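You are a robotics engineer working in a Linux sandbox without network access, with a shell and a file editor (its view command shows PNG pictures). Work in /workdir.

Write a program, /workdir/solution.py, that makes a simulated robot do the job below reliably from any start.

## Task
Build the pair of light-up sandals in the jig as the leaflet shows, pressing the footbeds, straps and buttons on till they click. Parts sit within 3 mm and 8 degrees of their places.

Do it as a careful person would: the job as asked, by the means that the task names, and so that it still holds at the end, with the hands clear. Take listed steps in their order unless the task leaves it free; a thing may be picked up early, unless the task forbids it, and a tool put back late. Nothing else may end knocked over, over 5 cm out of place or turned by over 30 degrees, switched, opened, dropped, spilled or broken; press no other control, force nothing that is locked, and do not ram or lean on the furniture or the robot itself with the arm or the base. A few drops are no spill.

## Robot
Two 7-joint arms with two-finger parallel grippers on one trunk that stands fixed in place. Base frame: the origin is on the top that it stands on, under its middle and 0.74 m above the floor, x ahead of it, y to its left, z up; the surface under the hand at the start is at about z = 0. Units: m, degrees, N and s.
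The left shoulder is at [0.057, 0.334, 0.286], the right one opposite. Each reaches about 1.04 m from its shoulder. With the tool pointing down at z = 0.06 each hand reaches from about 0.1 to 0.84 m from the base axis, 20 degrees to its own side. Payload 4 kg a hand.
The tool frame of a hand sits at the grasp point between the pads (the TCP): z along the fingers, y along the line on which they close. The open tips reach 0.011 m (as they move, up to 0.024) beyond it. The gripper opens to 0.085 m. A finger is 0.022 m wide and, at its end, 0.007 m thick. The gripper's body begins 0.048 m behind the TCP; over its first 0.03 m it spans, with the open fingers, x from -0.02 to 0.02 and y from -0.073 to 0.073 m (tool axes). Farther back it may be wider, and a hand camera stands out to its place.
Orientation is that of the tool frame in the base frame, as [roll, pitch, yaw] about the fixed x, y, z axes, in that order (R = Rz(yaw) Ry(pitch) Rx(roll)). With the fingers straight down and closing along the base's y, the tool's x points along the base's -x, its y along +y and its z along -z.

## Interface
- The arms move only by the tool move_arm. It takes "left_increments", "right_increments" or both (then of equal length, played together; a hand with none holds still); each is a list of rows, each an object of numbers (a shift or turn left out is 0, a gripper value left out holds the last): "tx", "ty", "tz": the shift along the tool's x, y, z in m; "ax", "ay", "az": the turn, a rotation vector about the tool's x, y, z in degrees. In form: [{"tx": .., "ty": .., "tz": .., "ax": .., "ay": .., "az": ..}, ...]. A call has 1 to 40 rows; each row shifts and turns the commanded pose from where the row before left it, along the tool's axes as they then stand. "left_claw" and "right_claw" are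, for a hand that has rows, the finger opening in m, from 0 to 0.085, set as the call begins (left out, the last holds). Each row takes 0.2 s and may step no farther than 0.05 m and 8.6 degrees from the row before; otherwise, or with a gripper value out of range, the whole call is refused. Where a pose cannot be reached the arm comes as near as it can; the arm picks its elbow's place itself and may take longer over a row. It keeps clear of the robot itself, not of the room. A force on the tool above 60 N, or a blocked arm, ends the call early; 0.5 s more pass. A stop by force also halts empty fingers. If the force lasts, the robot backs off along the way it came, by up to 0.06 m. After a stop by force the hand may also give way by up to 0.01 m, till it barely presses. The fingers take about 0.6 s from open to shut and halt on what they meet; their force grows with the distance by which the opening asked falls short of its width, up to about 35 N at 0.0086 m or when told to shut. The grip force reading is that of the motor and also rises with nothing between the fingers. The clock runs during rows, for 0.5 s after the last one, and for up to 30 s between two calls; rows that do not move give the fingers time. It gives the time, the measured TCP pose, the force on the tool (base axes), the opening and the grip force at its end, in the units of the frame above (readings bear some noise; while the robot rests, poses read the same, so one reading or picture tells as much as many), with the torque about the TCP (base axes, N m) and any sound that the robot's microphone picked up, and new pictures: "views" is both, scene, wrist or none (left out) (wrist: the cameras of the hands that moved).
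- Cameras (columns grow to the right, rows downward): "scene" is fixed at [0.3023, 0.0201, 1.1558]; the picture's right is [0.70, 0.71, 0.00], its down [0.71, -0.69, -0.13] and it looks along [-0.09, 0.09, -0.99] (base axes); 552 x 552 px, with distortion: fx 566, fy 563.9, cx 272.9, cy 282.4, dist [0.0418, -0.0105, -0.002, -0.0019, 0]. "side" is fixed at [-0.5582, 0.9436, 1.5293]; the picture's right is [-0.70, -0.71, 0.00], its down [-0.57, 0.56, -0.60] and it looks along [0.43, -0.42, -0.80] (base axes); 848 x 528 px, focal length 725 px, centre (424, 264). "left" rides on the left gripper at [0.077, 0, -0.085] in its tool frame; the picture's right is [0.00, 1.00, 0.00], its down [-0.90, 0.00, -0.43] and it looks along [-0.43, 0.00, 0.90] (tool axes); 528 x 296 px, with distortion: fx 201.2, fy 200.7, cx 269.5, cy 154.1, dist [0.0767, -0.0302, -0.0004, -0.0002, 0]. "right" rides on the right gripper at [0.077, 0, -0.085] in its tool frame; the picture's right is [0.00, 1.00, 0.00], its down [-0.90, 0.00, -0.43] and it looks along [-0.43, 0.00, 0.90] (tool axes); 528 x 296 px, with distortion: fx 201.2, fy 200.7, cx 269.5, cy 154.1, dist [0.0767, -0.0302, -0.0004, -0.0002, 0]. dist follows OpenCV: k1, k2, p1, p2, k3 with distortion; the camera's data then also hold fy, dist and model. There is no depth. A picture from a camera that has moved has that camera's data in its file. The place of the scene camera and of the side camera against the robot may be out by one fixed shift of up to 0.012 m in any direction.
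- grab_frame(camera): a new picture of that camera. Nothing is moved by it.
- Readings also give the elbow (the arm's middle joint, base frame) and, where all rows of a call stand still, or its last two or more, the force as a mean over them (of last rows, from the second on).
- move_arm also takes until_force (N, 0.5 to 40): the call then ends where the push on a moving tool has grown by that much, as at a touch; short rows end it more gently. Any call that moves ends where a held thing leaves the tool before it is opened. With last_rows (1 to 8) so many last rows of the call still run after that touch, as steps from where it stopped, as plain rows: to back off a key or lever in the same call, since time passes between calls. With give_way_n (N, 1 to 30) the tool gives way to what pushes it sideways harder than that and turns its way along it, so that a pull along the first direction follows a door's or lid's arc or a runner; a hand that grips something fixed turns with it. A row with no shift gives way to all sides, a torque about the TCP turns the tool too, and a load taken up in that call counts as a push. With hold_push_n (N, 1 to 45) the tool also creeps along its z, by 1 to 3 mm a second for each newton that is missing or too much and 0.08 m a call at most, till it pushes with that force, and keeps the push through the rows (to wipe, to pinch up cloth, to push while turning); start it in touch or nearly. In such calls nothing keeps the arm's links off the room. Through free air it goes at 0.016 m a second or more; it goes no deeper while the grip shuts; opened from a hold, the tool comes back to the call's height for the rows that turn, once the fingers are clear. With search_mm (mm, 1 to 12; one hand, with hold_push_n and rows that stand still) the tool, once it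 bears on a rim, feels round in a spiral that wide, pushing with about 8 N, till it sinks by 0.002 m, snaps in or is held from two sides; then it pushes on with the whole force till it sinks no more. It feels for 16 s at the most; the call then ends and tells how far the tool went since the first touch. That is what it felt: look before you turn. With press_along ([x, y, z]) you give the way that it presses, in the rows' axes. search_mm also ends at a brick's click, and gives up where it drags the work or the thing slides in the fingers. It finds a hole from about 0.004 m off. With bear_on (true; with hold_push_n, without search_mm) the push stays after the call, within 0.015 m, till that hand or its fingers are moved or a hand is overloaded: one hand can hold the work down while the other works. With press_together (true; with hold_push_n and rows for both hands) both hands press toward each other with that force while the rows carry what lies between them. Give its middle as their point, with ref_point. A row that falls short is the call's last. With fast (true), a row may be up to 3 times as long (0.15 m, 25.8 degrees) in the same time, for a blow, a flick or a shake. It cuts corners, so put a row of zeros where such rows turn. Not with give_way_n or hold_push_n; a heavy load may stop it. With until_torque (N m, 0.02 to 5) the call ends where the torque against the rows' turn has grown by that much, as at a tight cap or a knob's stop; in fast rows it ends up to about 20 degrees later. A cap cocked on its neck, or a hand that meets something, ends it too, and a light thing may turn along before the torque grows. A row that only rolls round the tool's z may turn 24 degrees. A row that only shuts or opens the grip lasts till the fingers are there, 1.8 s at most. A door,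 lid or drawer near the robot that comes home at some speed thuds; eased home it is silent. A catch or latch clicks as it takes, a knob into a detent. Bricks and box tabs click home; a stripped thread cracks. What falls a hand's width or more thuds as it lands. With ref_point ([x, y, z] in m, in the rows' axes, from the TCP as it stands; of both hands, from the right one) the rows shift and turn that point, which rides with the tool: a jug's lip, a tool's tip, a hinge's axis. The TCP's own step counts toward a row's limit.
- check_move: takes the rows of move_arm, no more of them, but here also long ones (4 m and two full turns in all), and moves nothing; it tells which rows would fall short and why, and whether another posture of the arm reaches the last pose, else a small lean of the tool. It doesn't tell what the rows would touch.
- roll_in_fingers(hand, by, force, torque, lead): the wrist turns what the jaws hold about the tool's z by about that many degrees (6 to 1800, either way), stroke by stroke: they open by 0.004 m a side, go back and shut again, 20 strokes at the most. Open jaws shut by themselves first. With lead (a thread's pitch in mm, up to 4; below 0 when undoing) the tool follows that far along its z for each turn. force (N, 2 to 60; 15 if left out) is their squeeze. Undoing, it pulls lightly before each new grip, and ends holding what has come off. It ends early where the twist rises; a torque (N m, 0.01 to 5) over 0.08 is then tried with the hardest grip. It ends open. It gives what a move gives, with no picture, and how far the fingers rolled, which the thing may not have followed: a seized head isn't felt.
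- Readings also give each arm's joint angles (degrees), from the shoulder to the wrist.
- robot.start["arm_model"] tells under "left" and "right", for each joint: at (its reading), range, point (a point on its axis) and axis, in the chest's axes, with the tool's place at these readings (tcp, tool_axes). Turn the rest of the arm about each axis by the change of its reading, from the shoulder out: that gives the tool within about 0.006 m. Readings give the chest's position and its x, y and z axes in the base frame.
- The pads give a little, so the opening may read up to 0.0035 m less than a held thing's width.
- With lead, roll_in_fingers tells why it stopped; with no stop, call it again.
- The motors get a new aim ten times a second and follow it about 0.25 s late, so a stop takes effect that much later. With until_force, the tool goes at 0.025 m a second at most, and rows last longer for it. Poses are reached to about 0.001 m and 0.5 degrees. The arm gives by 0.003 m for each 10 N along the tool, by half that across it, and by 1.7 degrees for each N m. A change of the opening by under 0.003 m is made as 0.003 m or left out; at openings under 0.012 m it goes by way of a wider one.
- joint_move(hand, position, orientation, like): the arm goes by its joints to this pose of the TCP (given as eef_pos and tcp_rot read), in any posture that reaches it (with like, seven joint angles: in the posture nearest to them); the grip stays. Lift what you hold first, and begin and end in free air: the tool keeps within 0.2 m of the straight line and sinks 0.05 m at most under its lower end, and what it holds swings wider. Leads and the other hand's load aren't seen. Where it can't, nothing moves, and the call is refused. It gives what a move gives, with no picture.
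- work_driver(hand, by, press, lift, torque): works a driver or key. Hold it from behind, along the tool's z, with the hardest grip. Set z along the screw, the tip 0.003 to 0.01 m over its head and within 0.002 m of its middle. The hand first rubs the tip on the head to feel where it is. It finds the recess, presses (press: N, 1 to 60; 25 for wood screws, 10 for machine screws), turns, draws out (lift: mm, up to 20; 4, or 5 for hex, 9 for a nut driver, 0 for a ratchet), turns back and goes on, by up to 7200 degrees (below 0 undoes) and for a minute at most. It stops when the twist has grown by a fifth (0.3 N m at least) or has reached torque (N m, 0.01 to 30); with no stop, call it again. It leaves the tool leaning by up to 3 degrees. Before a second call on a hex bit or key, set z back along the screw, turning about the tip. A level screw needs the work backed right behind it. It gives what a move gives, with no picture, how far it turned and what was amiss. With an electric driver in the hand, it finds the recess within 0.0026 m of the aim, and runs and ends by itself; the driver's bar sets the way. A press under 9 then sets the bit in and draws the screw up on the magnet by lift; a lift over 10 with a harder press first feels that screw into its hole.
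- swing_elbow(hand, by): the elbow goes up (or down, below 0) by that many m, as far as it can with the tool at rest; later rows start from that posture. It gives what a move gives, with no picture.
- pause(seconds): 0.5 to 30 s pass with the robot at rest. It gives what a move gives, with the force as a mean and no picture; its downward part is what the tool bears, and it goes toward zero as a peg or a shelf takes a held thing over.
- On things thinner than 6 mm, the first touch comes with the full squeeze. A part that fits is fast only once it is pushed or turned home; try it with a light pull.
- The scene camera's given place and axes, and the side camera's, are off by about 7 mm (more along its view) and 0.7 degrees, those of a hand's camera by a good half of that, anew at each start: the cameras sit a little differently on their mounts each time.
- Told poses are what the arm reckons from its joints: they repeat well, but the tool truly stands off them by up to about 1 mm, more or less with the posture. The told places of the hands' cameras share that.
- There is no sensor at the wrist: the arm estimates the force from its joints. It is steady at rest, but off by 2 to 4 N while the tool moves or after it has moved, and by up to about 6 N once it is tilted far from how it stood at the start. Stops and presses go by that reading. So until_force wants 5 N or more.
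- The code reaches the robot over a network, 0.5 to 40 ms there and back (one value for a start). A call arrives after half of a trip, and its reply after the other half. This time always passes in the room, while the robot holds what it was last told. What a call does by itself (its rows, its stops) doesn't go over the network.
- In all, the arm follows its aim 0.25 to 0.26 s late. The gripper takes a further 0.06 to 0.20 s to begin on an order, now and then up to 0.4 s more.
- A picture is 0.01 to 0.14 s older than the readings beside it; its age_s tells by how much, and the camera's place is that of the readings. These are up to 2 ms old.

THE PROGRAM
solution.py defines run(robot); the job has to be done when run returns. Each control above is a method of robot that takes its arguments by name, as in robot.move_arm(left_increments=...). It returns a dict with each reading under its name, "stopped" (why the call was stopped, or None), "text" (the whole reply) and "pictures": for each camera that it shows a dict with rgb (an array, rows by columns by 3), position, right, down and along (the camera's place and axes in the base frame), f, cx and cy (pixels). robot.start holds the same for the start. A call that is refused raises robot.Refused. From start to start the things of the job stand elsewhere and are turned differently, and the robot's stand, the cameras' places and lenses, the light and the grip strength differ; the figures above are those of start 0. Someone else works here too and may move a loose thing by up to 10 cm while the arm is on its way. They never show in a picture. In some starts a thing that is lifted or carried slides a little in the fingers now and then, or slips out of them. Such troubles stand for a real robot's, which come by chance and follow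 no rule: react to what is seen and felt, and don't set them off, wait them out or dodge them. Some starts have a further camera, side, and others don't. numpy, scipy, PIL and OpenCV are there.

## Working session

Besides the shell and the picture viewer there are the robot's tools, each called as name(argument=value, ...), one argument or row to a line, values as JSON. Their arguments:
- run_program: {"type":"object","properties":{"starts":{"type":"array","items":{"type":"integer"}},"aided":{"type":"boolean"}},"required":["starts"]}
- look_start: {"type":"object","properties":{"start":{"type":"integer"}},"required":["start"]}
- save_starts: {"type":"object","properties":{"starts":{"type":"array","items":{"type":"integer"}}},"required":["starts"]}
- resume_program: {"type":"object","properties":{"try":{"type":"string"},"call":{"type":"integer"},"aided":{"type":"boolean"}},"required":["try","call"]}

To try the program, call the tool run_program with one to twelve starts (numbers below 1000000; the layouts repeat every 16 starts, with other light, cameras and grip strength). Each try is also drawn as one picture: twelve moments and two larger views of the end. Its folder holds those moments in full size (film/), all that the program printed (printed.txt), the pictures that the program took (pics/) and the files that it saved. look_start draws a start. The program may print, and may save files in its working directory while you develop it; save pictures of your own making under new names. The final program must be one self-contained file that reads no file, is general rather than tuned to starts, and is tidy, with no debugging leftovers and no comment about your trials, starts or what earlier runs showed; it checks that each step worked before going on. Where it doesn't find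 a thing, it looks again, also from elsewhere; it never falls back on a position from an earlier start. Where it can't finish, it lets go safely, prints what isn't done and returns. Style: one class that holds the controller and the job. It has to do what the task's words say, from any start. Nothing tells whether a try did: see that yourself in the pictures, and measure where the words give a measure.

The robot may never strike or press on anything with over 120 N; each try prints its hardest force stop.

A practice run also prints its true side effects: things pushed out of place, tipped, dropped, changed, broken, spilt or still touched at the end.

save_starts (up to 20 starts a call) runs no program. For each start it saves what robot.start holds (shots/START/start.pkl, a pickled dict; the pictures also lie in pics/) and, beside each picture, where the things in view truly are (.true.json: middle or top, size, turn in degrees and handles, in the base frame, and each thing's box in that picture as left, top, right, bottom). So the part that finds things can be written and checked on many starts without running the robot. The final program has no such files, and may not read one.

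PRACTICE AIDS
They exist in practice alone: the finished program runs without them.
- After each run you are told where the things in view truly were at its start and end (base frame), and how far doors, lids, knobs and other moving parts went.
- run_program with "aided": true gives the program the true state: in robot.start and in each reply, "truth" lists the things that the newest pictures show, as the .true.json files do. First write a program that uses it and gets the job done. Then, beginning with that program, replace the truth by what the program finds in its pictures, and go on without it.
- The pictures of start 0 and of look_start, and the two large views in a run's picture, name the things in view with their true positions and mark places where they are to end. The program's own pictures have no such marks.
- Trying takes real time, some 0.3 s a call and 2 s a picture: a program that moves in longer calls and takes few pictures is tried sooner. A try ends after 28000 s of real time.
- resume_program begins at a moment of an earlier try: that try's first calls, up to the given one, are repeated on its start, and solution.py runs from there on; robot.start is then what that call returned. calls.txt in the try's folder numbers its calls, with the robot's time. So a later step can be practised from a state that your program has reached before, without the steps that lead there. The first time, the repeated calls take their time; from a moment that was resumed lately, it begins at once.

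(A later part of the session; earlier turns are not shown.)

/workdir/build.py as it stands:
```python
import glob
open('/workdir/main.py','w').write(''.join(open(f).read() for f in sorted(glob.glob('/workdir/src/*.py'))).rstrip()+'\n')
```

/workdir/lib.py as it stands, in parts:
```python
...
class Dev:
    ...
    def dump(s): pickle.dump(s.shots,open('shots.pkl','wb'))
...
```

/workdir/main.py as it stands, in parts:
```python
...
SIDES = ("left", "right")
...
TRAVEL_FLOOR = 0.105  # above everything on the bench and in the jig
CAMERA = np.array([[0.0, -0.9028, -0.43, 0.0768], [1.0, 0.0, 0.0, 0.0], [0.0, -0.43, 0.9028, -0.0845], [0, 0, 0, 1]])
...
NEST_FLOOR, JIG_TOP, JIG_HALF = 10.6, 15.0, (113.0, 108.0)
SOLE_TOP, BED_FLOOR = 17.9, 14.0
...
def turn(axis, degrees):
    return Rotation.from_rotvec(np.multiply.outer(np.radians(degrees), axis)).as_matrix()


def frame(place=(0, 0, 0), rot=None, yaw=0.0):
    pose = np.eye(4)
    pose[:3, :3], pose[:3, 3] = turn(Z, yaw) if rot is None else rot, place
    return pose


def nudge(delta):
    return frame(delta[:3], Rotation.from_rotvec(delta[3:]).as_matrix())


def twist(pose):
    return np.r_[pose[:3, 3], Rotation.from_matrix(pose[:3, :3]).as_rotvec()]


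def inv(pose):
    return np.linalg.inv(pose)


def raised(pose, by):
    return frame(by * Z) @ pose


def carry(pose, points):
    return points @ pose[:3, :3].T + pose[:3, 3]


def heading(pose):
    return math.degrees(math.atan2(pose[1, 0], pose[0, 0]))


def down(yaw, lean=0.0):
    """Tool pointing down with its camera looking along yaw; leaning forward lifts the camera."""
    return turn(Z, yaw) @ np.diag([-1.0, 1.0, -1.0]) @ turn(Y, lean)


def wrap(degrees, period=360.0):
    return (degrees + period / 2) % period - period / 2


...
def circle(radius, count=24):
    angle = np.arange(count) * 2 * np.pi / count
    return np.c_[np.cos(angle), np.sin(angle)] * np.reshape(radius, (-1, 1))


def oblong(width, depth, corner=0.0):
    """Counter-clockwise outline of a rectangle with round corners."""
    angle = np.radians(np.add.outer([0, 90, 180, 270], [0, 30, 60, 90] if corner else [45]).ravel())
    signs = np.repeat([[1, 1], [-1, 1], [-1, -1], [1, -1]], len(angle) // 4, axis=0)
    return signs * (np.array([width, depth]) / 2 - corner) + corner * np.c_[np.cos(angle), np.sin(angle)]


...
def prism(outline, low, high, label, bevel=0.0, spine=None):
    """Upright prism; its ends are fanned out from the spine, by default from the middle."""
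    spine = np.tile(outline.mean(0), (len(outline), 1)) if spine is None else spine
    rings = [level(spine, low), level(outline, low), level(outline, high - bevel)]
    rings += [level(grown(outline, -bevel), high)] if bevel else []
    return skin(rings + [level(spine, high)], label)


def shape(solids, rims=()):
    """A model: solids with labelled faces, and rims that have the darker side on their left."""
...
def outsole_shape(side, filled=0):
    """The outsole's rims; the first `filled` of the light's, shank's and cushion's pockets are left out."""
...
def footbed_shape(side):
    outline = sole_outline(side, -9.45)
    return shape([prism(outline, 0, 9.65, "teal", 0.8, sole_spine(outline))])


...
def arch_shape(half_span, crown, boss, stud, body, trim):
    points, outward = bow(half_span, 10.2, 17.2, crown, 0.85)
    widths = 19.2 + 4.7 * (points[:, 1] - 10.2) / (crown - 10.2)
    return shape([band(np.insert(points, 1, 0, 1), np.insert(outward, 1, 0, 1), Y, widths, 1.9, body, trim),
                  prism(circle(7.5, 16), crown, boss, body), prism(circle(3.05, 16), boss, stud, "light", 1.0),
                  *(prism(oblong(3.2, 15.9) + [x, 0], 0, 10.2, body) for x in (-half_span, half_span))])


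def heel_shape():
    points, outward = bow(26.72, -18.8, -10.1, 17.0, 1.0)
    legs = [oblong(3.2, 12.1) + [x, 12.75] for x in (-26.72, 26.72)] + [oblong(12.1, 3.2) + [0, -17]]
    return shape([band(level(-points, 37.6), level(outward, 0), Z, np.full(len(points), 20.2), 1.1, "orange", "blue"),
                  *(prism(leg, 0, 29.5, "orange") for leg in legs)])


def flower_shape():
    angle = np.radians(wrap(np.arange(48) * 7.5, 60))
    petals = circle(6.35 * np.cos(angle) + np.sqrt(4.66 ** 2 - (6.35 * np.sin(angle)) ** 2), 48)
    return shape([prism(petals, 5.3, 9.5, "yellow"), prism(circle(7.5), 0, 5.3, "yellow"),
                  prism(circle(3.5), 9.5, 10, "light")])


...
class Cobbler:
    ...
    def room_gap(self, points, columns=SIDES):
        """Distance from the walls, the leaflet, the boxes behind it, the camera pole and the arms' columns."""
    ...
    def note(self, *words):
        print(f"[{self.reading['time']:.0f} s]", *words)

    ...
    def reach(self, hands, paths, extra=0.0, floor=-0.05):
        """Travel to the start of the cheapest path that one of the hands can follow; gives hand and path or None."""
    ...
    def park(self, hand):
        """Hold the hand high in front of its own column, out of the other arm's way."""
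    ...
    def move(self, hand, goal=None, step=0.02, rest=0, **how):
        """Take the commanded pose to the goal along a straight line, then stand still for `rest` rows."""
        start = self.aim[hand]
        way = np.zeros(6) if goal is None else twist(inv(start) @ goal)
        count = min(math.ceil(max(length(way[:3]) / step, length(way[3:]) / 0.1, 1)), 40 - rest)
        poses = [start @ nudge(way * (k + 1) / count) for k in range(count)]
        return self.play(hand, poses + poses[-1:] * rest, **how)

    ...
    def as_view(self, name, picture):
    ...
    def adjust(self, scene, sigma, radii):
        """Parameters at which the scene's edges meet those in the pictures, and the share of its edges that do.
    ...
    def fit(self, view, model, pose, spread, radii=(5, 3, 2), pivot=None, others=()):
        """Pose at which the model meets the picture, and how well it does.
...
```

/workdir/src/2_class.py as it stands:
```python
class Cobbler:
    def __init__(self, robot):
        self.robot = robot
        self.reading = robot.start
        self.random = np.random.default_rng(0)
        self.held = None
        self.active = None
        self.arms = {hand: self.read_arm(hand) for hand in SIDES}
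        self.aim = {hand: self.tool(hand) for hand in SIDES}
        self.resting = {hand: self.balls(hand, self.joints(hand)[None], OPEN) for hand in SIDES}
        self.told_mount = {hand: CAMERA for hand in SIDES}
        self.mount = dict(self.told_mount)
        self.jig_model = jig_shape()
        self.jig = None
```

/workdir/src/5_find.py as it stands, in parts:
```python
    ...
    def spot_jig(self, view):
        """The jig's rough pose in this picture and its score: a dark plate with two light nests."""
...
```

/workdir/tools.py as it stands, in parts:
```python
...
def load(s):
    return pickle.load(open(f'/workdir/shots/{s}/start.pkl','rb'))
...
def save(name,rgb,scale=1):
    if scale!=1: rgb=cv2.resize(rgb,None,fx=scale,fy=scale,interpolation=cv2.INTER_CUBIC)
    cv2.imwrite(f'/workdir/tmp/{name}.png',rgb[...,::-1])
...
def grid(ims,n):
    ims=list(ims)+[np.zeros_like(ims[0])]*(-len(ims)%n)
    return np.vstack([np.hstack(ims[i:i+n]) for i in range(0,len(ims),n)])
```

```bash
cd /workdir && cat >> src/1_head.py <<'EOF'
def part_kinds():
    """What the program knows of each kind of part, by name.

    seat: its (y, z) on the outsole. entry: how far above its seat it first meets the sandal. period: the turn after
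    which it looks the same. grips: (x, y, z) of the finger tips, width, and whether they close along its x."""
    def kind(model, paints, seat, entry, period, grips, click=False):
        return dict(model=model, paints=paints, seat=np.array([0, *seat]) / 1000, entry=entry / 1000, period=period,
                    grips=[(np.array(grip[:3]) / 1000, grip[3] / 1000, grip[4]) for grip in grips], click=click)

    def slab(outline, height, paint, bevel, *more):
        return shape([prism(outline, 0, height, paint, bevel), *more])

    straps = ("orange", "blue")
    kinds = {
        "light module": kind(slab(oblong(20, 27, 3.1), 8.55, "green", 0.7, prism(circle(6.3), 8.55, 8.7, "light")),
                             ("green",), (-56.6, 5), 9, 180, [(0, 0, 4, 20, True), (0, 0, 4, 27, False)]),
        "arch shank": kind(slab(oblong(12, 38, 2.7), 8.6, "dark", 1.4), ("dark",), (-11.1, 5), 9, 180,
                           [(0, 0, 4, 12, True), (0, 0, 4, 38, False)]),
        "ball cushion": kind(slab(circle(17, 32), 8.6, "pink", 1.3), ("pink",), (41.5, 5), 9, 30,
                             [(0, 0, 4, 34, True)]),
        "toe strap": kind(arch_shape(34.15, 41.9, 44.3, 48.6, *straps), straps, (39.4, 7.9), 10, 180,
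                          [(0, 0, 31, 23.8, False), (0, 0, 12, 71.5, True)], True),
        "instep strap": kind(arch_shape(27.15, 52.8, 55.4, 59.5, *straps[::-1]), straps, (-3, 7.9), 10, 180,
                             [(0, 0, 42, 23.8, False), (0, 0, 14, 57.5, True)], True),
        "heel strap": kind(heel_shape(), straps, (-66.3, 7.9), 10, 360, [(0, 10, 28, 56.7, True)], True),
        "round button": kind(slab(circle(7.8), 10.4, "red", 0.6), ("red",), (-3, 63.3), 4.1, 30,
                             [(0, 0, 3, 15.6, True)], True),
        "flower button": kind(flower_shape(), ("yellow",), (39.4, 52.2), 4.3, 60, [(0, 0, 3, 20.3, False)], True)}
    for side in SIDES:
        kinds[side + " outsole"] = kind(outsole_shape(side), ("brown",), (0, 0), JIG_TOP - NEST_FLOOR, 360,
                                        [(0, -3, 8, 65.5, True), (19.5, -11, 9, 25.5, True), (-19.5, -11, 9, 25.5, True)])
        kinds[side + " footbed"] = kind(footbed_shape(side), ("teal",), (0, BED_FLOOR), SOLE_TOP - BED_FLOOR, 360,
                                        [(0, -5, 4.8, 46, True), (0, 40, 4.8, 59, True)], True)
    return {name: dict(kind, name=name) for name, kind in kinds.items()}


EOF
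cat >> src/5_find.py <<'EOF'
    def vantage(self, hands, target, distance, bearing=None):
        """A picture of the target from a wrist camera that has a free sight of it, best along this bearing."""
        paths, costs = [], []
        for yaw in range(-180, 180, 30):
            for lean in (0, 15, -20):
                tool = frame(rot=down(yaw, lean))
                sight = tool[:3, :3] @ turn(Y, -15) @ Z
                if (self.room_gap(target - np.outer(np.arange(0.03, distance, 0.02), sight)) > 0).all():
                    tool[:3, 3] = target - distance * sight - (tool @ CAMERA)[:3, 3]
                    paths.append([tool])
                    costs.append(abs(lean) / 60 + (0 if bearing is None else abs(wrap(yaw - bearing)) / 30))
        reached = paths and self.reach(hands, paths, np.array(costs), TRAVEL_FLOOR - 0.02)
        return self.look(reached[0]) if reached else None

    def find_jig(self):
        views = [self.as_view(name, picture) for name, picture in self.robot.start["pictures"].items()]
        for attempt in range(5):
            score, pose = max((self.spot_jig(view) for view in views), key=lambda result: result[0])
            if score > 0.4:
                self.jig = pose
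                return True
            self.jig = frame([0.22, 0, 0], yaw=-90) if pose is None else pose
            view = self.vantage(["left"], np.array([0.22, 0.15 * (-1) ** attempt, 0]), 0.45, 45 * attempt)
            views = [self.look("scene")] + [view] * (view is not None)
        return False

    def calibrate(self, hand):
        """Find how the hand's camera really sits, from its own fingers and from views of the jig."""
        views = [self.vantage([hand], self.jig[:3, 3], 0.25, bearing) for bearing in (0, 100, -100)]
        views = [view for view in views if view is not None]
        if not views:
            return False

        def fingers(d):
            return [(view, view["tool"] @ self.mount[hand] @ nudge(d[:6]), *view["hiders"][0], []) for view in views]

        def everything(d):
            return fingers(d) + [(view, camera, self.jig_model, jig @ nudge(d[6:]), view["hiders"])
                                 for view, camera, *_ in fingers(d)]

        delta, _ = self.adjust(fingers, np.array([0.008] * 3 + [0.002] * 3), (14, 8, 4))
        self.mount[hand] = self.mount[hand] @ nudge(delta)
        score, jig = max((self.spot_jig(dict(view, camera=view["tool"] @ self.mount[hand])) for view in views),
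                         key=lambda result: result[0])
        if score < 0.4:
            return False
        sigma = np.array([0.004] * 3 + [0.02] * 3 + [0.01, 0.01, 0.002, 1e-6, 1e-6, 0.05])
        delta, quality = self.adjust(everything, sigma, (8, 5, 3, 2))
        self.mount[hand] = self.mount[hand] @ nudge(delta[:6])
        self.jig = jig @ nudge(delta[6:])
        self.note("calibrated", hand, twist(inv(CAMERA) @ self.mount[hand]) * 1000, self.jig[:3, 3] * 1000,
                  heading(self.jig), quality)
        for view in views:
            self.take_stock(dict(view, camera=view["tool"] @ self.mount[hand]))
        return quality > 0.35

    # ------------------------------------------------------------ finding the parts

    def take_stock(self, view):
        pass

    def survey(self, sweep):
        """Look over the whole bench; every sweep looks from other directions."""
        for across in (-0.47, -0.25, 0.25, 0.47):
            for ahead in (-0.15, 0.1):
                target = carry(self.jig, np.array([across, ahead, 0]))
                view = self.vantage(SIDES, target, 0.36)
                if view is not None:
                    self.take_stock(view)

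EOF
cat > src/9_end.py <<'EOF'

def run(robot):
    Cobbler(robot).build()
EOF
sed -i 's/        self.jig_model = jig_shape()/        self.kinds = part_kinds()\n        self.jig_model = jig_shape()/' src/2_class.py
cat > dev.py <<'EOF'
"""Recording wrapper and replay robot (development only)."""
import pickle, sys, traceback, numpy as np
np.set_printoptions(precision=2,suppress=True,linewidth=220)
class Recorder:
    def __init__(s,robot):
        s._r=robot; s.start=robot.start; s.Refused=robot.Refused; s._f=open('log.pkl','wb'); pickle.dump(('start',{},robot.start),s._f); s.n=0
    def __getattr__(s,name):
        def call(**kw):
            s.n+=1
            try: out=getattr(s._r,name)(**kw)
            except s.Refused as e:
                pickle.dump((name,kw,str(e)),s._f); s._f.flush(); raise
            pickle.dump((name,kw,out),s._f); s._f.flush(); return out
        return call
def records(path):
    out=[]
    with open(path,'rb') as f:
        while True:
            try: out.append(pickle.load(f))
            except EOFError: return out
class End(BaseException): pass
class Replay:
    class Refused(Exception): pass
    def __init__(s,path):
        s.log=records(path); s.start=s.log[0][2]; s.n=0
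    def __getattr__(s,name):
        def call(**kw):
            s.n+=1
            if s.n>=len(s.log) or s.log[s.n][0]!=name: raise End(f'call {s.n}: {name}')
            out=s.log[s.n][2]
            if isinstance(out,str): raise s.Refused(out)
            return out
        return call
EOF
cat > solution.py <<'EOF'
import sys; sys.path.insert(0,'/workdir')
from main import *
import dev
class C(Cobbler):
    def look(s,cam):
        v=super().look(cam)
        if cam in SIDES: print('  look',s.robot.n,cam,twist(inv(s.tool(cam))@v['tool'])*1e3)
        return v
def run(robot):
    c=C(dev.Recorder(robot))
    print(c.find_jig(),c.jig[:3,3])
    c.park('right'); c.park('left')
    for h in SIDES: print(c.calibrate(h))
    c.survey(0)
    c.look('scene')
EOF
python3 build.py && python3 -c "import main; main.part_kinds()"
```

```text
(no output)
```

run_program(
  starts=[0,2,3,4,6,9,13,15],
)

```text
start 0: the program ran to its end; ended at 128 s after 39 calls; force stops 0; side effects: none; picture: runs/007_start0/film.png
truly, at the start (base frame, m): left outsole middle [0.219, 0.353, 0.009], turned -96.0 degrees; light module middle [0.244, 0.709, 0.004], turned -136.0 degrees; arch shank middle [0.336, 0.633, 0.004], turned -110.0 degrees; ball cushion middle [0.079, 0.432, 0.004], turned -171.0 degrees; right outsole middle [0.334, 0.018, 0.009], turned -98.0 degrees; light module middle [0.378, -0.252, 0.004], turned -174.0 degrees; arch shank middle [0.331, -0.254, 0.004], turned -91.0 degrees; ball cushion middle [0.098, -0.084, 0.004], turned 46.0 degrees; left footbed middle [0.271, -0.118, 0.005], turned -94.0 degrees; toe strap middle [0.116, 0.641, 0.025], turned -154.0 degrees; flower button middle [0.387, 0.501, 0.005], turned -124.0 degrees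; instep strap middle [0.418, 0.196, 0.03], turned -137.0 degrees; round button middle [0.449, 0.099, 0.005], turned -141.0 degrees; heel strap middle [0.432, 0.434, 0.023], turned -68.0 degrees; right footbed middle [0.268, 0.486, 0.005], turned -61.0 degrees; toe strap middle [0.509, -0.094, 0.025], turned 177.0 degrees
truly, at the end (base frame, m): left outsole middle [0.219, 0.353, 0.009], turned -96.0 degrees; light module middle [0.244, 0.709, 0.004], turned -136.0 degrees; arch shank middle [0.336, 0.633, 0.004], turned -110.0 degrees; ball cushion middle [0.079, 0.432, 0.004], turned -171.0 degrees; right outsole middle [0.334, 0.018, 0.009], turned -98.0 degrees; light module middle [0.378, -0.252, 0.004], turned -174.0 degrees; arch shank middle [0.331, -0.254, 0.004], turned -91.0 degrees; ball cushion middle [0.098, -0.084, 0.004], turned 46.0 degrees; left footbed middle [0.271, -0.118, 0.005], turned -94.0 degrees; toe strap middle [0.116, 0.641, 0.025], turned -154.0 degrees; flower button middle [0.387, 0.501, 0.005], turned -124.0 degrees; instep strap middle [0.418, 0.196, 0.03], turned -137.0 degrees; round button middle [0.449, 0.099, 0.005], turned -141.0 degrees; heel strap middle [0.432, 0.434, 0.023], turned -68.0 degrees; right footbed middle [0.268, 0.486, 0.005], turned -61.0 degrees; toe strap middle [0.509, -0.094, 0.025], turned 177.0 degrees
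True [0.28 0.17 0.  ]
  look 7 left [-0.35  0.09  0.15  0.34  0.58  1.35]
  look 9 left [ 0.11 -0.23 -0.08 -0.46 -1.08  0.61]
  look 11 left [-0.04  0.38  0.15  1.22  0.14 -0.26]
[42 s] calibrated left [-6.11  0.08 -1.32  3.72  8.35 -3.99] [275.37 169.93  -0.4 ] -90.12269956017347 0.9232613908872902
True
  look 15 right [ 0.09 -0.19 -0.18 -0.38 -0.17  1.28]
  look 17 right [ 0.55  0.03 -0.15 -1.24 -1.16  0.17]
  look 19 right [-0.51 -0.29 -0.21  0.55 -0.63  0.48]
[85 s] calibrated right [ 0.76  0.89 -2.77  4.27 -0.63  2.36] [275.18 169.1    0.98] -89.98045052174278 0.9143546441495778
True
  look 23 left [ 0.07 -0.2   0.07  0.18  0.91  0.36]
  look 25 left [-0.21  0.14  0.07 -0.67 -0.05 -0.21]
  look 27 left [ 0.29  0.2  -0.32  0.47 -1.14  1.27]
  look 29 left [ 0.29  0.17 -0.1   0.04 -0.85  0.05]
  look 32 left [ 0.34 -0.44  0.08 -1.27 -0.3   0.3 ]
  look 34 left [ 0.1  -0.1   0.01 -1.1  -0.31  0.08]
  look 36 left [ 0.06  0.34 -0.41 -0.08 -1.29 -0.16]
  look 38 left [ 0.13  0.52 -0.13  0.62  0.59  0.39]

start 2: the program ran to its end; ended at 109 s after 41 calls; force stops 0; side effects: none; picture: runs/007_start2/film.png
truly, at the start (base frame, m): left outsole middle [0.221, 0.24, 0.009], turned -84.0 degrees; light module middle [0.016, 0.403, 0.004], turned -157.0 degrees; arch shank middle [0.263, 0.512, 0.004], turned -122.0 degrees; ball cushion middle [0.062, 0.566, 0.004], turned 129.0 degrees; right outsole middle [0.158, -0.094, 0.009], turned -116.0 degrees; light module middle [-0.004, -0.133, 0.004], turned -159.0 degrees; arch shank middle [0.189, -0.346, 0.004], turned -57.0 degrees; ball cushion middle [-0.006, -0.215, 0.004], turned 157.0 degrees; left footbed middle [0.208, -0.242, 0.005], turned -94.0 degrees; toe strap middle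 [0.396, 0.301, 0.025], turned 108.0 degrees; flower button middle [0.362, 0.193, 0.005], turned -51.0 degrees; instep strap middle [0.248, 0.582, 0.03], turned 123.0 degrees; round button middle [0.261, 0.454, 0.005], turned -20.0 degrees; heel strap middle [0.366, 0.507, 0.023], turned -32.0 degrees; right footbed middle [0.216, 0.389, 0.005], turned -98.0 degrees; toe strap middle [0.35, -0.255, 0.025], turned -6.0 degrees
truly, at the end (base frame, m): left outsole middle [0.221, 0.24, 0.009], turned -84.0 degrees; light module middle [0.016, 0.403, 0.004], turned -157.0 degrees; arch shank middle [0.263, 0.512, 0.004], turned -122.0 degrees; ball cushion middle [0.062, 0.566, 0.004], turned 129.0 degrees; right outsole middle [0.158, -0.094, 0.009], turned -116.0 degrees; light module middle [-0.004, -0.133, 0.004], turned -159.0 degrees; arch shank middle [0.189, -0.346, 0.004], turned -57.0 degrees; ball cushion middle [-0.006, -0.215, 0.004], turned 157.0 degrees; left footbed middle [0.208, -0.242, 0.005], turned -94.0 degrees; toe strap middle [0.396, 0.301, 0.025], turned 108.0 degrees; flower button middle [0.362, 0.193, 0.005], turned -51.0 degrees; instep strap middle [0.248, 0.582, 0.03], turned 123.0 degrees; round button middle [0.261, 0.454, 0.005], turned -20.0 degrees; heel strap middle [0.366, 0.507, 0.023], turned -32.0 degrees; right footbed middle [0.216, 0.389, 0.005], turned -98.0 degrees; toe strap middle [0.35, -0.255, 0.025], turned -6.0 degrees
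True [0.28 0.07 0.  ]
  look 6 left [-0.55  0.27 -0.04 -0.54 -0.05 -0.48]
  look 8 left [-0.39 -0.3  -0.39 -0.44  0.09 -0.66]
  look 10 left [-0.01  0.48  0.19 -0.5  -0.63 -0.16]
[30 s] calibrated left [ 1.79  2.7  -4.62  6.61 12.38 -4.1 ] [275.95  70.29  -0.  ] -89.94333060107718 0.8720787207872078
True
  look 14 right [ 0.46 -0.58 -0.35 -0.67  0.13 -1.44]
  look 16 right [ 0.72  0.18 -0.26  1.16 -0.36 -0.83]
  look 18 right [-0.55 -0.3  -0.04 -0.7  -0.58 -0.96]
[63 s] calibrated right [-3.83  2.41 -4.18  0.41  2.16  6.25] [275.5   69.84   0.82] -89.94396326768279 0.9110974862047824
True
  look 22 left [-0.34 -0.31 -0.11 -0.52 -0.57 -1.57]
  look 25 left [-0.33  0.1  -0.4   0.61 -0.94 -0.94]
  look 27 left [ 0.65  0.25 -0.05  0.38  0.67 -0.81]
  look 29 left [ 0.17 -0.41 -0.11  0.45  0.23  0.37]
  look 32 left [ 0.61  0.19  0.19 -0.46  0.18 -1.06]
  look 34 left [ 0.62  0.45  0.09  0.93  0.76 -0.91]
  look 37 left [ 0.46  0.29 -0.41  0.39 -0.63 -0.18]
  look 40 left [-0.01  0.44  0.1   0.16 -1.21 -0.36]

start 3: the program ran to its end; ended at 123 s after 41 calls; force stops 0; side effects: none; picture: runs/007_start3/film.png
truly, at the start (base frame, m): left outsole middle [0.22, 0.098, 0.009], turned -91.0 degrees; light module middle [0.343, 0.029, 0.004], turned -167.0 degrees; arch shank middle [0.079, 0.256, 0.004], turned -124.0 degrees; ball cushion middle [0.457, 0.208, 0.004], turned -83.0 degrees; right outsole middle [0.274, -0.233, 0.009], turned -87.0 degrees; light module middle [-0.029, -0.453, 0.004], turned -149.0 degrees; arch shank middle [0.215, -0.541, 0.004], turned -110.0 degrees; ball cushion middle [0.084, -0.454, 0.004], turned -155.0 degrees; left footbed middle [0.25, -0.356, 0.005], turned -65.0 degrees; toe strap middle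 [0.152, 0.465, 0.025], turned -31.0 degrees; flower button middle [0.428, 0.327, 0.005], turned -178.0 degrees; instep strap middle [-0.055, 0.159, 0.03], turned 126.0 degrees; round button middle [0.235, 0.3, 0.005], turned -81.0 degrees; heel strap middle [-0.067, 0.339, 0.023], turned -169.0 degrees; right footbed middle [0.26, 0.23, 0.005], turned -102.0 degrees; toe strap middle [0.155, -0.622, 0.025], turned 86.0 degrees
truly, at the end (base frame, m): left outsole middle [0.22, 0.098, 0.009], turned -91.0 degrees; light module middle [0.343, 0.029, 0.004], turned -167.0 degrees; arch shank middle [0.079, 0.256, 0.004], turned -124.0 degrees; ball cushion middle [0.457, 0.208, 0.004], turned -83.0 degrees; right outsole middle [0.274, -0.233, 0.009], turned -87.0 degrees; light module middle [-0.029, -0.453, 0.004], turned -149.0 degrees; arch shank middle [0.215, -0.541, 0.004], turned -110.0 degrees; ball cushion middle [0.084, -0.454, 0.004], turned -155.0 degrees; left footbed middle [0.25, -0.356, 0.005], turned -65.0 degrees; toe strap middle [0.152, 0.465, 0.025], turned -31.0 degrees; flower button middle [0.428, 0.327, 0.005], turned -178.0 degrees; instep strap middle [-0.055, 0.159, 0.03], turned 126.0 degrees; round button middle [0.235, 0.3, 0.005], turned -81.0 degrees; heel strap middle [-0.067, 0.339, 0.023], turned -169.0 degrees; right footbed middle [0.26, 0.23, 0.005], turned -102.0 degrees; toe strap middle [0.155, -0.622, 0.025], turned 86.0 degrees
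True [ 0.21 -0.09  0.  ]
  look 5 left [ 0.14 -0.37  0.16  1.03  0.4  -0.28]
  look 7 left [ 0.62  0.01  0.12 -1.1   0.23 -0.68]
  look 9 left [-0.39 -0.3  -0.09  1.67 -1.61  0.25]
[28 s] calibrated left [-1.57 -1.52 -4.91 -4.07  5.22 -1.45] [225.82 -80.59  -0.16] -89.97512592963069 0.9145885286783042
True
  look 14 right [ 0.42  0.28 -0.09  0.87  0.91 -0.52]
  look 16 right [-0.34  0.6  -0.06 -1.1   0.14  0.45]
  look 18 right [ 0.37 -0.24 -0.22  1.54 -0.31  0.69]
[76 s] calibrated right [ -0.29  -2.14 -11.5   -2.58  -3.59  -8.99] [224.78 -80.06  -0.1 ] -90.05510435177057 0.9228356336260979
True
[81 s] move refused: it found no way there; nothing moved
  look 24 left [ 0.56 -0.27  0.03  0.06  1.33  0.85]
  look 26 left [-0.08 -0.51  0.21  0.65 -0.29  0.41]
  look 29 left [-0.08 -0.17 -0.05  0.87 -0.66  0.04]
  look 31 left [-0.31 -0.27 -0.01  1.16 -1.    0.49]
  look 33 left [-0.41 -0.12 -0.06  0.79 -1.35  0.74]
  look 37 right [ 0.68 -0.29  0.    1.52 -0.94  0.12]
  look 40 right [ 0.56  0.09 -0.37  0.8   0.71  0.5 ]

start 4: the program ran to its end; ended at 109 s after 39 calls; force stops 0; side effects: none; picture: runs/007_start4/film.png
truly, at the start (base frame, m): left outsole middle [0.277, 0.146, 0.009], turned -105.0 degrees; light module middle [0.233, 0.487, 0.004], turned -132.0 degrees; arch shank middle [0.166, 0.462, 0.004], turned -95.0 degrees; ball cushion middle [0.412, 0.001, 0.004], turned -57.0 degrees; right outsole middle [0.241, -0.221, 0.009], turned -95.0 degrees; arch shank middle [0.221, -0.426, 0.004], turned -102.0 degrees; ball cushion middle [0.345, -0.54, 0.004], turned 91.0 degrees; left footbed middle [0.296, -0.331, 0.005], turned -93.0 degrees; toe strap middle [0.24, 0.349, 0.025], turned -49.0 degrees; flower button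 middle [0.475, 0.289, 0.005], turned 29.0 degrees; instep strap middle [0.079, 0.248, 0.03], turned 173.0 degrees; round button middle [0.418, 0.263, 0.005], turned -20.0 degrees; heel strap middle [0.346, 0.454, 0.023], turned 127.0 degrees; right footbed middle [0.251, 0.258, 0.005], turned -90.0 degrees; toe strap middle [0.44, -0.464, 0.025], turned -35.0 degrees; flower button middle [0.418, -0.114, 0.005], turned -41.0 degrees
truly, at the end (base frame, m): left outsole middle [0.277, 0.146, 0.009], turned -105.0 degrees; light module middle [0.233, 0.487, 0.004], turned -132.0 degrees; arch shank middle [0.166, 0.462, 0.004], turned -95.0 degrees; ball cushion middle [0.412, 0.001, 0.004], turned -57.0 degrees; right outsole middle [0.241, -0.221, 0.009], turned -95.0 degrees; arch shank middle [0.221, -0.426, 0.004], turned -102.0 degrees; ball cushion middle [0.345, -0.54, 0.004], turned 91.0 degrees; left footbed middle [0.296, -0.331, 0.005], turned -93.0 degrees; toe strap middle [0.24, 0.349, 0.025], turned -49.0 degrees; flower button middle [0.475, 0.289, 0.005], turned 29.0 degrees; instep strap middle [0.079, 0.248, 0.03], turned 173.0 degrees; round button middle [0.418, 0.263, 0.005], turned -20.0 degrees; heel strap middle [0.346, 0.454, 0.023], turned 127.0 degrees; right footbed middle [0.251, 0.258, 0.005], turned -90.0 degrees; toe strap middle [0.44, -0.464, 0.025], turned -35.0 degrees; flower button middle [0.418, -0.114, 0.005], turned -41.0 degrees
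True [ 0.27 -0.03  0.  ]
  look 5 left [-0.06 -0.35 -0.23  1.12 -0.8   0.67]
  look 7 left [ 0.5   0.02 -0.12 -0.81  0.62  0.8 ]
  look 9 left [-0.67  0.19  0.05 -0.7  -1.48  0.97]
[28 s] calibrated left [ 0.87  0.26 -4.83 11.63  6.95  0.24] [275.95 -30.51  -0.31] -89.98867758011095 0.882280809319436
True
  look 13 right [ 0.57  0.45 -0.3   0.87 -0.36  0.76]
  look 15 right [-0.37  0.44  0.13 -0.59  0.36  0.99]
  look 17 right [ 0.12 -0.43 -0.26 -0.34 -2.1   0.29]
[64 s] calibrated right [-3.07 -1.61  0.75  1.43 -2.89  6.74] [275.76 -30.69   0.1 ] -89.9597196871996 0.9076376554174067
True
  look 20 left [ 0.17 -0.34  0.03  0.6  -0.32  1.22]
  look 22 left [-0.02 -0.41 -0.32  1.62 -0.76  0.66]
  look 25 left [ 0.35  0.38 -0.08 -0.11  0.25  0.29]
  look 27 left [-0.42  0.39  0.13 -0.37 -0.94  0.8 ]
  look 29 left [ 0.4   0.2  -0.12 -0.21  1.43 -0.06]
  look 32 left [ 0.6  -0.12  0.23  1.1   0.85 -0.39]
  look 36 right [ 0.   -0.48 -0.36  0.44 -1.16  0.61]
  look 38 right [ 0.18 -0.3  -0.27  0.78 -0.91  0.1 ]

start 6: the program ran to its end; ended at 111 s after 36 calls; force stops 0; side effects: none; picture: runs/007_start6/film.png
truly, at the start (base frame, m): left outsole middle [0.169, 0.041, 0.009], turned -79.0 degrees; light module middle [0.365, 0.261, 0.004], turned -112.0 degrees; arch shank middle [0.274, 0.322, 0.004], turned -88.0 degrees; ball cushion middle [0.306, 0.241, 0.004], turned -173.0 degrees; right outsole middle [0.212, -0.318, 0.009], turned -86.0 degrees; light module middle [0.283, -0.663, 0.004], turned 122.0 degrees; arch shank middle [0.126, -0.544, 0.004], turned -53.0 degrees; ball cushion middle [-0.014, -0.459, 0.004], turned 115.0 degrees; left footbed middle [0.237, -0.436, 0.005], turned -86.0 degrees; toe strap middle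 [0.35, 0.051, 0.025], turned 133.0 degrees; flower button middle [0.123, 0.141, 0.005], turned -104.0 degrees; instep strap middle [0.395, 0.149, 0.03], turned -62.0 degrees; round button middle [0.055, 0.17, 0.005], turned -141.0 degrees; heel strap middle [0.204, 0.257, 0.023], turned 6.0 degrees; right footbed middle [0.24, 0.153, 0.005], turned -87.0 degrees; toe strap middle [0.101, -0.424, 0.025], turned -24.0 degrees
truly, at the end (base frame, m): left outsole middle [0.169, 0.041, 0.009], turned -79.0 degrees; light module middle [0.365, 0.261, 0.004], turned -112.0 degrees; arch shank middle [0.274, 0.322, 0.004], turned -88.0 degrees; ball cushion middle [0.306, 0.241, 0.004], turned -173.0 degrees; right outsole middle [0.212, -0.318, 0.009], turned -86.0 degrees; light module middle [0.283, -0.663, 0.004], turned 122.0 degrees; arch shank middle [0.126, -0.544, 0.004], turned -53.0 degrees; ball cushion middle [-0.014, -0.459, 0.004], turned 115.0 degrees; left footbed middle [0.237, -0.436, 0.005], turned -86.0 degrees; toe strap middle [0.35, 0.051, 0.025], turned 133.0 degrees; flower button middle [0.123, 0.141, 0.005], turned -104.0 degrees; instep strap middle [0.395, 0.149, 0.03], turned -62.0 degrees; round button middle [0.055, 0.17, 0.005], turned -141.0 degrees; heel strap middle [0.204, 0.257, 0.023], turned 6.0 degrees; right footbed middle [0.24, 0.153, 0.005], turned -87.0 degrees; toe strap middle [0.101, -0.424, 0.025], turned -24.0 degrees
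True [ 0.27 -0.12  0.  ]
  look 5 left [-0.2   0.22 -0.16  0.75 -1.25  0.7 ]
  look 7 left [-0.15 -0.28 -0.23  0.38  0.04 -0.31]
  look 9 left [ 0.36  0.29  0.07 -1.33 -0.4   0.51]
[29 s] calibrated left [-2.74  1.01 -1.99  2.52  7.65  2.52] [ 275.81 -130.46    0.1 ] -89.8919688929114 0.9078144078144078
True
  look 14 right [-0.44 -0.3  -0.23 -0.9  -2.19 -0.3 ]
  look 16 right [ 0.71 -0.22 -0.26  0.93 -1.66 -0.57]
  look 18 right [-0.3   0.55 -0.08 -1.18 -0.66 -0.33]
[78 s] calibrated right [-3.3   1.3   4.09 -1.04  3.4   5.81] [ 276.46 -130.44    0.38] -89.95451297803494 0.8555620267909144
True
  look 20 right [ 0.49  0.06 -0.21  0.24 -0.48 -0.33]
  look 22 right [ 0.53 -0.37 -0.2  -0.26 -0.97 -0.79]
  look 24 right [ 0.61  0.03  0.04  0.46 -0.87 -0.81]
  look 26 right [ 0.56 -0.33 -0.14  1.15 -0.98 -1.07]
  look 29 right [ 0.47  0.38 -0.01  0.03  1.12  0.97]
  look 31 right [ 0.14  0.4  -0.16 -0.14  0.45  0.17]
  look 33 right [ 0.55  0.05 -0.19 -0.04  0.47  0.73]
  look 35 right [ 0.45  0.36 -0.06 -0.7   0.09  0.59]

start 9: the program ran to its end; ended at 119 s after 40 calls; force stops 0; side effects: none; picture: runs/007_start9/film.png
truly, at the start (base frame, m): left outsole middle [0.209, -0.016, 0.009], turned -100.0 degrees; light module middle [0.04, -0.102, 0.004], turned 63.0 degrees; arch shank middle [0.239, 0.262, 0.004], turned -64.0 degrees; ball cushion middle [0.372, 0.367, 0.004], turned 139.0 degrees; right outsole middle [0.271, -0.362, 0.009], turned -106.0 degrees; light module middle [0.183, -0.689, 0.004], turned 68.0 degrees; arch shank middle [0.119, -0.621, 0.004], turned -48.0 degrees; ball cushion middle [0.174, -0.583, 0.004], turned -178.0 degrees; left footbed middle [0.22, -0.497, 0.005], turned -77.0 degrees; toe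 strap middle [0.429, 0.091, 0.025], turned 85.0 degrees; flower button middle [0.024, 0.104, 0.005], turned -36.0 degrees; instep strap middle [0.011, 0.241, 0.03], turned 75.0 degrees; round button middle [0.381, -0.01, 0.005], turned 64.0 degrees; heel strap middle [0.189, 0.353, 0.023], turned -1.0 degrees; right footbed middle [0.209, 0.119, 0.005], turned -71.0 degrees; toe strap middle [0.382, -0.621, 0.025], turned 17.0 degrees
truly, at the end (base frame, m): left outsole middle [0.209, -0.016, 0.009], turned -100.0 degrees; light module middle [0.04, -0.102, 0.004], turned 63.0 degrees; arch shank middle [0.239, 0.262, 0.004], turned -64.0 degrees; ball cushion middle [0.372, 0.367, 0.004], turned 139.0 degrees; right outsole middle [0.271, -0.362, 0.009], turned -106.0 degrees; light module middle [0.183, -0.689, 0.004], turned 68.0 degrees; arch shank middle [0.119, -0.621, 0.004], turned -48.0 degrees; ball cushion middle [0.174, -0.583, 0.004], turned -178.0 degrees; left footbed middle [0.22, -0.497, 0.005], turned -77.0 degrees; toe strap middle [0.429, 0.091, 0.025], turned 85.0 degrees; flower button middle [0.024, 0.104, 0.005], turned -36.0 degrees; instep strap middle [0.011, 0.241, 0.03], turned 75.0 degrees; round button middle [0.381, -0.01, 0.005], turned 64.0 degrees; heel strap middle [0.189, 0.353, 0.023], turned -1.0 degrees; right footbed middle [0.209, 0.119, 0.005], turned -71.0 degrees; toe strap middle [0.382, -0.621, 0.025], turned 17.0 degrees
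True [ 0.2  -0.18  0.  ]
  look 6 left [ 0.14  0.36 -0.36  1.41  0.54 -0.4 ]
  look 8 left [-0.31  0.28 -0.01 -0.43 -0.11 -0.34]
  look 10 left [ 0.59 -0.05 -0.11  1.03 -0.13  0.31]
[32 s] calibrated left [-1.    1.51  7.37  3.29  9.06  2.65] [ 225.82 -180.17    0.12] -89.98943525417802 0.898960739030023
True
  look 14 right [-0.32 -0.17 -0.04  1.14  1.6  -0.94]
  look 16 right [-0.22 -0.77  0.07 -1.55  0.89 -0.55]
  look 18 right [-0.03  0.22 -0.34  0.49 -0.94  0.05]
[81 s] calibrated right [ 0.28  0.89 -8.03 -2.49  3.53  3.82] [ 225.55 -180.51   -0.02] -89.9864912812636 0.9080745341614906
True
  look 21 right [-0.37 -0.59  0.16 -0.21  1.07  0.22]
  look 25 right [-0.22 -0.27  0.06 -0.12  1.28 -0.83]
  look 28 right [-0.49 -0.34 -0.23 -1.53  0.86  0.44]
  look 30 right [-0.5  -0.26 -0.    0.2   1.7   0.68]
  look 33 right [ 0.42 -0.26 -0.08 -1.87 -0.16  0.37]
  look 35 right [ 0.66 -0.17 -0.21 -0.57 -1.03 -0.47]
  look 37 right [ 0.58 -0.11 -0.27 -0.48 -0.52 -0.26]
  look 39 right [ 0.65  0.07 -0.33 -1.49 -1.75 -0.6 ]

start 13: the program ran to its end; ended at 124 s after 40 calls; force stops 0; side effects: none; picture: runs/007_start13/film.png
truly, at the start (base frame, m): left outsole middle [0.297, 0.143, 0.009], turned -105.0 degrees; light module middle [0.197, 0.41, 0.004], turned 103.0 degrees; arch shank middle [0.34, 0.45, 0.004], turned -67.0 degrees; ball cushion middle [0.433, 0.26, 0.004], turned 11.0 degrees; right outsole middle [0.23, -0.216, 0.009], turned -91.0 degrees; light module middle [0.1, -0.248, 0.004], turned 171.0 degrees; arch shank middle [0.142, -0.444, 0.004], turned -48.0 degrees; ball cushion middle [0.409, -0.21, 0.004], turned -11.0 degrees; left footbed middle [0.262, -0.339, 0.005], turned -98.0 degrees; toe strap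 middle [0.075, 0.119, 0.025], turned 30.0 degrees; flower button middle [0.451, 0.108, 0.005], turned -105.0 degrees; instep strap middle [0.252, 0.52, 0.03], turned -77.0 degrees; round button middle [0.028, 0.229, 0.005], turned -51.0 degrees; heel strap middle [0.51, 0.295, 0.023], turned -83.0 degrees; right footbed middle [0.289, 0.308, 0.005], turned -63.0 degrees; toe strap middle [0.462, -0.333, 0.025], turned -26.0 degrees
truly, at the end (base frame, m): left outsole middle [0.297, 0.143, 0.009], turned -105.0 degrees; light module middle [0.197, 0.41, 0.004], turned 103.0 degrees; arch shank middle [0.34, 0.45, 0.004], turned -67.0 degrees; ball cushion middle [0.433, 0.26, 0.004], turned 11.0 degrees; right outsole middle [0.23, -0.216, 0.009], turned -91.0 degrees; light module middle [0.1, -0.248, 0.004], turned 171.0 degrees; arch shank middle [0.142, -0.444, 0.004], turned -48.0 degrees; ball cushion middle [0.409, -0.21, 0.004], turned -11.0 degrees; left footbed middle [0.262, -0.339, 0.005], turned -98.0 degrees; toe strap middle [0.075, 0.119, 0.025], turned 30.0 degrees; flower button middle [0.451, 0.108, 0.005], turned -105.0 degrees; instep strap middle [0.252, 0.52, 0.03], turned -77.0 degrees; round button middle [0.028, 0.229, 0.005], turned -51.0 degrees; heel strap middle [0.51, 0.295, 0.023], turned -83.0 degrees; right footbed middle [0.289, 0.308, 0.005], turned -63.0 degrees; toe strap middle [0.462, -0.333, 0.025], turned -26.0 degrees
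True [ 0.28 -0.01  0.  ]
  look 5 left [-0.28  0.43 -0.07  0.25  0.85 -0.95]
  look 7 left [ 0.11 -0.03  0.01 -1.37  0.13  0.16]
  look 9 left [ 0.28  0.23 -0.12  1.12 -0.23 -0.13]
[28 s] calibrated left [-1.69  1.02  1.86 -1.66 -2.04 -3.76] [276.16 -30.03   0.01] -89.94216723800737 0.926980198019802
True
  look 14 right [ 0.22 -0.26 -0.49 -1.41  0.89 -0.16]
  look 16 right [ 0.57  0.15 -0.22 -0.53 -0.31 -1.5 ]
  look 18 right [-0.43 -0.14 -0.21  0.23  0.23 -1.54]
[76 s] calibrated right [-0.45  2.43 -7.89 -3.44  4.62  5.21] [275.52 -29.89   0.03] -90.09506707203022 0.8456712672521958
True
  look 22 left [-0.53  0.05  0.07 -0.46 -0.01 -0.1 ]
  look 24 left [-0.37  0.24  0.24 -1.34  0.99 -1.  ]
  look 27 left [ 0.31 -0.02 -0.05 -0.84 -0.56 -0.57]
  look 29 left [ 0.08 -0.28 -0.01  1.03  0.31 -1.61]
  look 31 left [ 0.01  0.17 -0.15  0.21 -0.93 -1.17]
  look 33 left [-0.13  0.56 -0.15 -0.25  0.05 -1.35]
  look 37 right [-0.07 -0.32  0.17 -0.9   0.39 -1.29]
  look 39 right [ 0.14 -0.34 -0.22 -1.03  0.18 -0.47]

start 15: the program ran to its end; ended at 153 s after 44 calls; force stops 0; side effects: none; picture: runs/007_start15/film.png
truly, at the start (base frame, m): left outsole middle [0.311, 0.357, 0.009], turned -99.0 degrees; light module middle [0.253, 0.565, 0.004], turned -75.0 degrees; arch shank middle [0.215, 0.623, 0.004], turned -106.0 degrees; ball cushion middle [0.451, 0.452, 0.004], turned 156.0 degrees; right outsole middle [0.161, 0.006, 0.009], turned -112.0 degrees; light module middle [0.206, -0.242, 0.004], turned -169.0 degrees; arch shank middle [0.117, -0.194, 0.004], turned -79.0 degrees; ball cushion middle [0.417, -0.007, 0.004], turned -145.0 degrees; left footbed middle [0.25, -0.119, 0.005], turned -97.0 degrees; toe strap middle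 [0.161, 0.699, 0.025], turned -41.0 degrees; flower button middle [0.17, 0.456, 0.005], turned -78.0 degrees; instep strap middle [0.417, 0.601, 0.03], turned 50.0 degrees; round button middle [0.317, 0.696, 0.005], turned -129.0 degrees; heel strap middle [0.074, 0.521, 0.023], turned -171.0 degrees; right footbed middle [0.302, 0.486, 0.005], turned -106.0 degrees; toe strap middle [0.028, -0.211, 0.025], turned 84.0 degrees
truly, at the end (base frame, m): left outsole middle [0.311, 0.357, 0.009], turned -99.0 degrees; light module middle [0.253, 0.565, 0.004], turned -75.0 degrees; arch shank middle [0.215, 0.623, 0.004], turned -106.0 degrees; ball cushion middle [0.451, 0.452, 0.004], turned 156.0 degrees; right outsole middle [0.161, 0.006, 0.009], turned -112.0 degrees; light module middle [0.206, -0.242, 0.004], turned -169.0 degrees; arch shank middle [0.117, -0.194, 0.004], turned -79.0 degrees; ball cushion middle [0.417, -0.007, 0.004], turned -145.0 degrees; left footbed middle [0.25, -0.119, 0.005], turned -97.0 degrees; toe strap middle [0.161, 0.699, 0.025], turned -41.0 degrees; flower button middle [0.17, 0.456, 0.005], turned -78.0 degrees; instep strap middle [0.417, 0.601, 0.03], turned 50.0 degrees; round button middle [0.317, 0.696, 0.005], turned -129.0 degrees; heel strap middle [0.074, 0.521, 0.023], turned -171.0 degrees; right footbed middle [0.302, 0.486, 0.005], turned -106.0 degrees; toe strap middle [0.028, -0.211, 0.025], turned 84.0 degrees
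True [0.27 0.18 0.  ]
  look 7 left [-0.09  0.33 -0.19  0.52 -0.41  0.15]
  look 9 left [-0.23 -0.27  0.1  -0.   -0.4   0.71]
  look 11 left [ 0.12  0.14 -0.08  0.79  0.23  0.31]
[56 s] calibrated left [-1.21 -0.69 12.12 -1.66  7.17 -0.14] [275.88 169.87  -0.07] -90.06729098828416 0.9238095238095239
True
  look 16 right [-0.24 -0.58 -0.14  0.21 -0.98 -0.43]
  look 18 right [ 0.41 -0.27 -0.09  0.61  0.15 -0.42]
  look 20 right [-0.36  0.09 -0.36 -0.45  0.45 -0.85]
[103 s] calibrated right [-11.37  -2.88   3.18 -27.15  36.8  -65.92] [276.24 168.99  -1.06] -85.55862608071779 0.6722933643771828
True
  look 25 left [-0.43  0.29 -0.06 -0.74 -0.83 -0.42]
  look 28 left [-0.17 -0.04  0.1   0.28  0.4  -0.48]
  look 30 left [ 0.58 -0.01 -0.17 -0.43 -0.58 -0.02]
  look 32 left [ 0.53 -0.42  0.14  0.06 -0.79 -0.79]
  look 35 left [-0.39 -0.18  0.34  0.75 -0.42  0.74]
  look 37 left [ 0.14 -0.27 -0.11 -0.19 -0.2   0.73]
  look 40 left [-0.29  0.26 -0.27 -0.7  -0.02 -0.63]
  look 43 left [-0.63 -0.11 -0.26 -0.73 -0.08  0.19]
```

```bash
cd /workdir && cat > t2.py <<'EOF'
import dev, tools, numpy as np
from main import *
rows=[]
for s in (0,2,3,4):
    L=dev.records(f'runs/007_start{s}/log.pkl')
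    for i,(n,kw,out) in enumerate(L):
        if n=='grab_frame' and kw['camera'] in SIDES:
            h=kw['camera']; p=out['pictures'][h]; r=L[i-1][2]; k=L[i-1][1]
            cam=frame(p['position'],Rotation.from_matrix(np.array([p[a] for a in('right','down','along')]).T).as_matrix())@inv(CAMERA)
            rows.append(np.r_[cam[:3,3]-k['position'],np.array(r[h+'_eef_pos'])-k['position'],cam[:3,3]-r[h+'_eef_pos']]*1e3)
            if len(rows)<3: print(p['position'],p['right'],p['age_s'],r[h+'_eef_pos'],r[h+'_tcp_rot'],out['text'][:300], np.array(p['position']).tolist())
rows=np.array(rows); print(rows[:12]); print(rows.std(0))
L=dev.records('runs/007_start15/log.pkl')
tools.save('a',tools.grid([L[i][2]['pictures']['right']['rgb'] for i in (16,18,20)],3))
EOF
python3 t2.py
```

```text
[0.21 0.17 0.24] [ 0.  1. -0.] 0.089 [0.2877, 0.172, 0.1566] [-179.9, 0.0, 179.9] taken [0.2113, 0.1725, 0.241]
[0.28 0.11 0.24] [-1. -0.  0.] 0.071 [0.2761, 0.1839, 0.157] [179.9, 0.0, -89.9] taken [0.2766, 0.1069, 0.2415]
[[-0.04  0.09 -0.53 -0.4  -0.   -0.38  0.35  0.09 -0.15]
 [ 0.33 -0.3   0.1   0.1  -0.2   0.02  0.23 -0.11  0.08]
 [ 0.08  0.05 -0.43 -0.3   0.1  -0.28  0.38 -0.04 -0.15]
 [-0.06 -1.12  0.1   0.03 -0.93 -0.08 -0.09 -0.19  0.18]
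 [-0.3  -0.57  0.08 -0.27 -0.03 -0.08 -0.03 -0.55  0.15]
 [-0.36 -0.54 -0.27 -0.07 -0.04 -0.48 -0.29 -0.51  0.21]
 [ 0.1  -0.06 -0.08  0.06  0.14 -0.01  0.04 -0.2  -0.07]
 [ 0.76  0.21  0.12  0.55  0.07  0.19  0.21  0.14 -0.07]
 [ 0.13 -0.38  0.21 -0.19 -0.53 -0.11  0.32  0.15  0.32]
 [ 1.25 -0.12  0.09  0.92 -0.12 -0.01  0.33  0.    0.1 ]
 [ 0.09  0.06 -0.59 -0.46  0.13 -0.51  0.55 -0.07 -0.08]
 [ 0.78  0.2  -0.32  0.65  0.16 -0.31  0.13  0.04 -0.01]]
[0.52 0.45 0.3  0.35 0.31 0.29 0.37 0.33 0.17]
```

```bash
cd /workdir && cat > solution.py <<'EOF'
import sys; sys.path.insert(0,'/workdir')
from main import *
import dev
def run(robot):
    c=Cobbler(dev.Recorder(robot)); f=open('out.txt','w')
    c.find_jig(); c.park('right'); c.calibrate('left'); h='left'
    c.vantage([h],c.jig[:3,3],0.22,0)
    c.move(h,raised(c.aim[h],-0.06),rest=2); base=c.aim[h].copy(); t=np.zeros(3)
    for d in [(0,0,0)]*2+[(3,0,0)]*6+[(0,3,0)]*6+[(0,0,-10)]*8+[(-3,-3,0)]*6:
        t=t+np.array(d)*1e-4
        c.move(h,frame(t)@base,rest=1); v=c.look(h)
        w=dict(v,camera=c.aim[h]@c.mount[h],hiders=[(v['hiders'][0][0],c.aim[h])])
        P,q=c.fit(w,c.jig_model,c.jig,(5,5,5,0,0,0),(3,2,2))
        print('aim',t*1e3,'reading',(c.tool(h)-c.aim[h])[:3,3]*1e3,'camera',(v['tool']-c.aim[h])[:3,3]*1e3,'seen',(c.jig-P)[:3,3]*1e3,round(q,2),file=f)
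    f.close()
EOF
```

```text
(no output)
```

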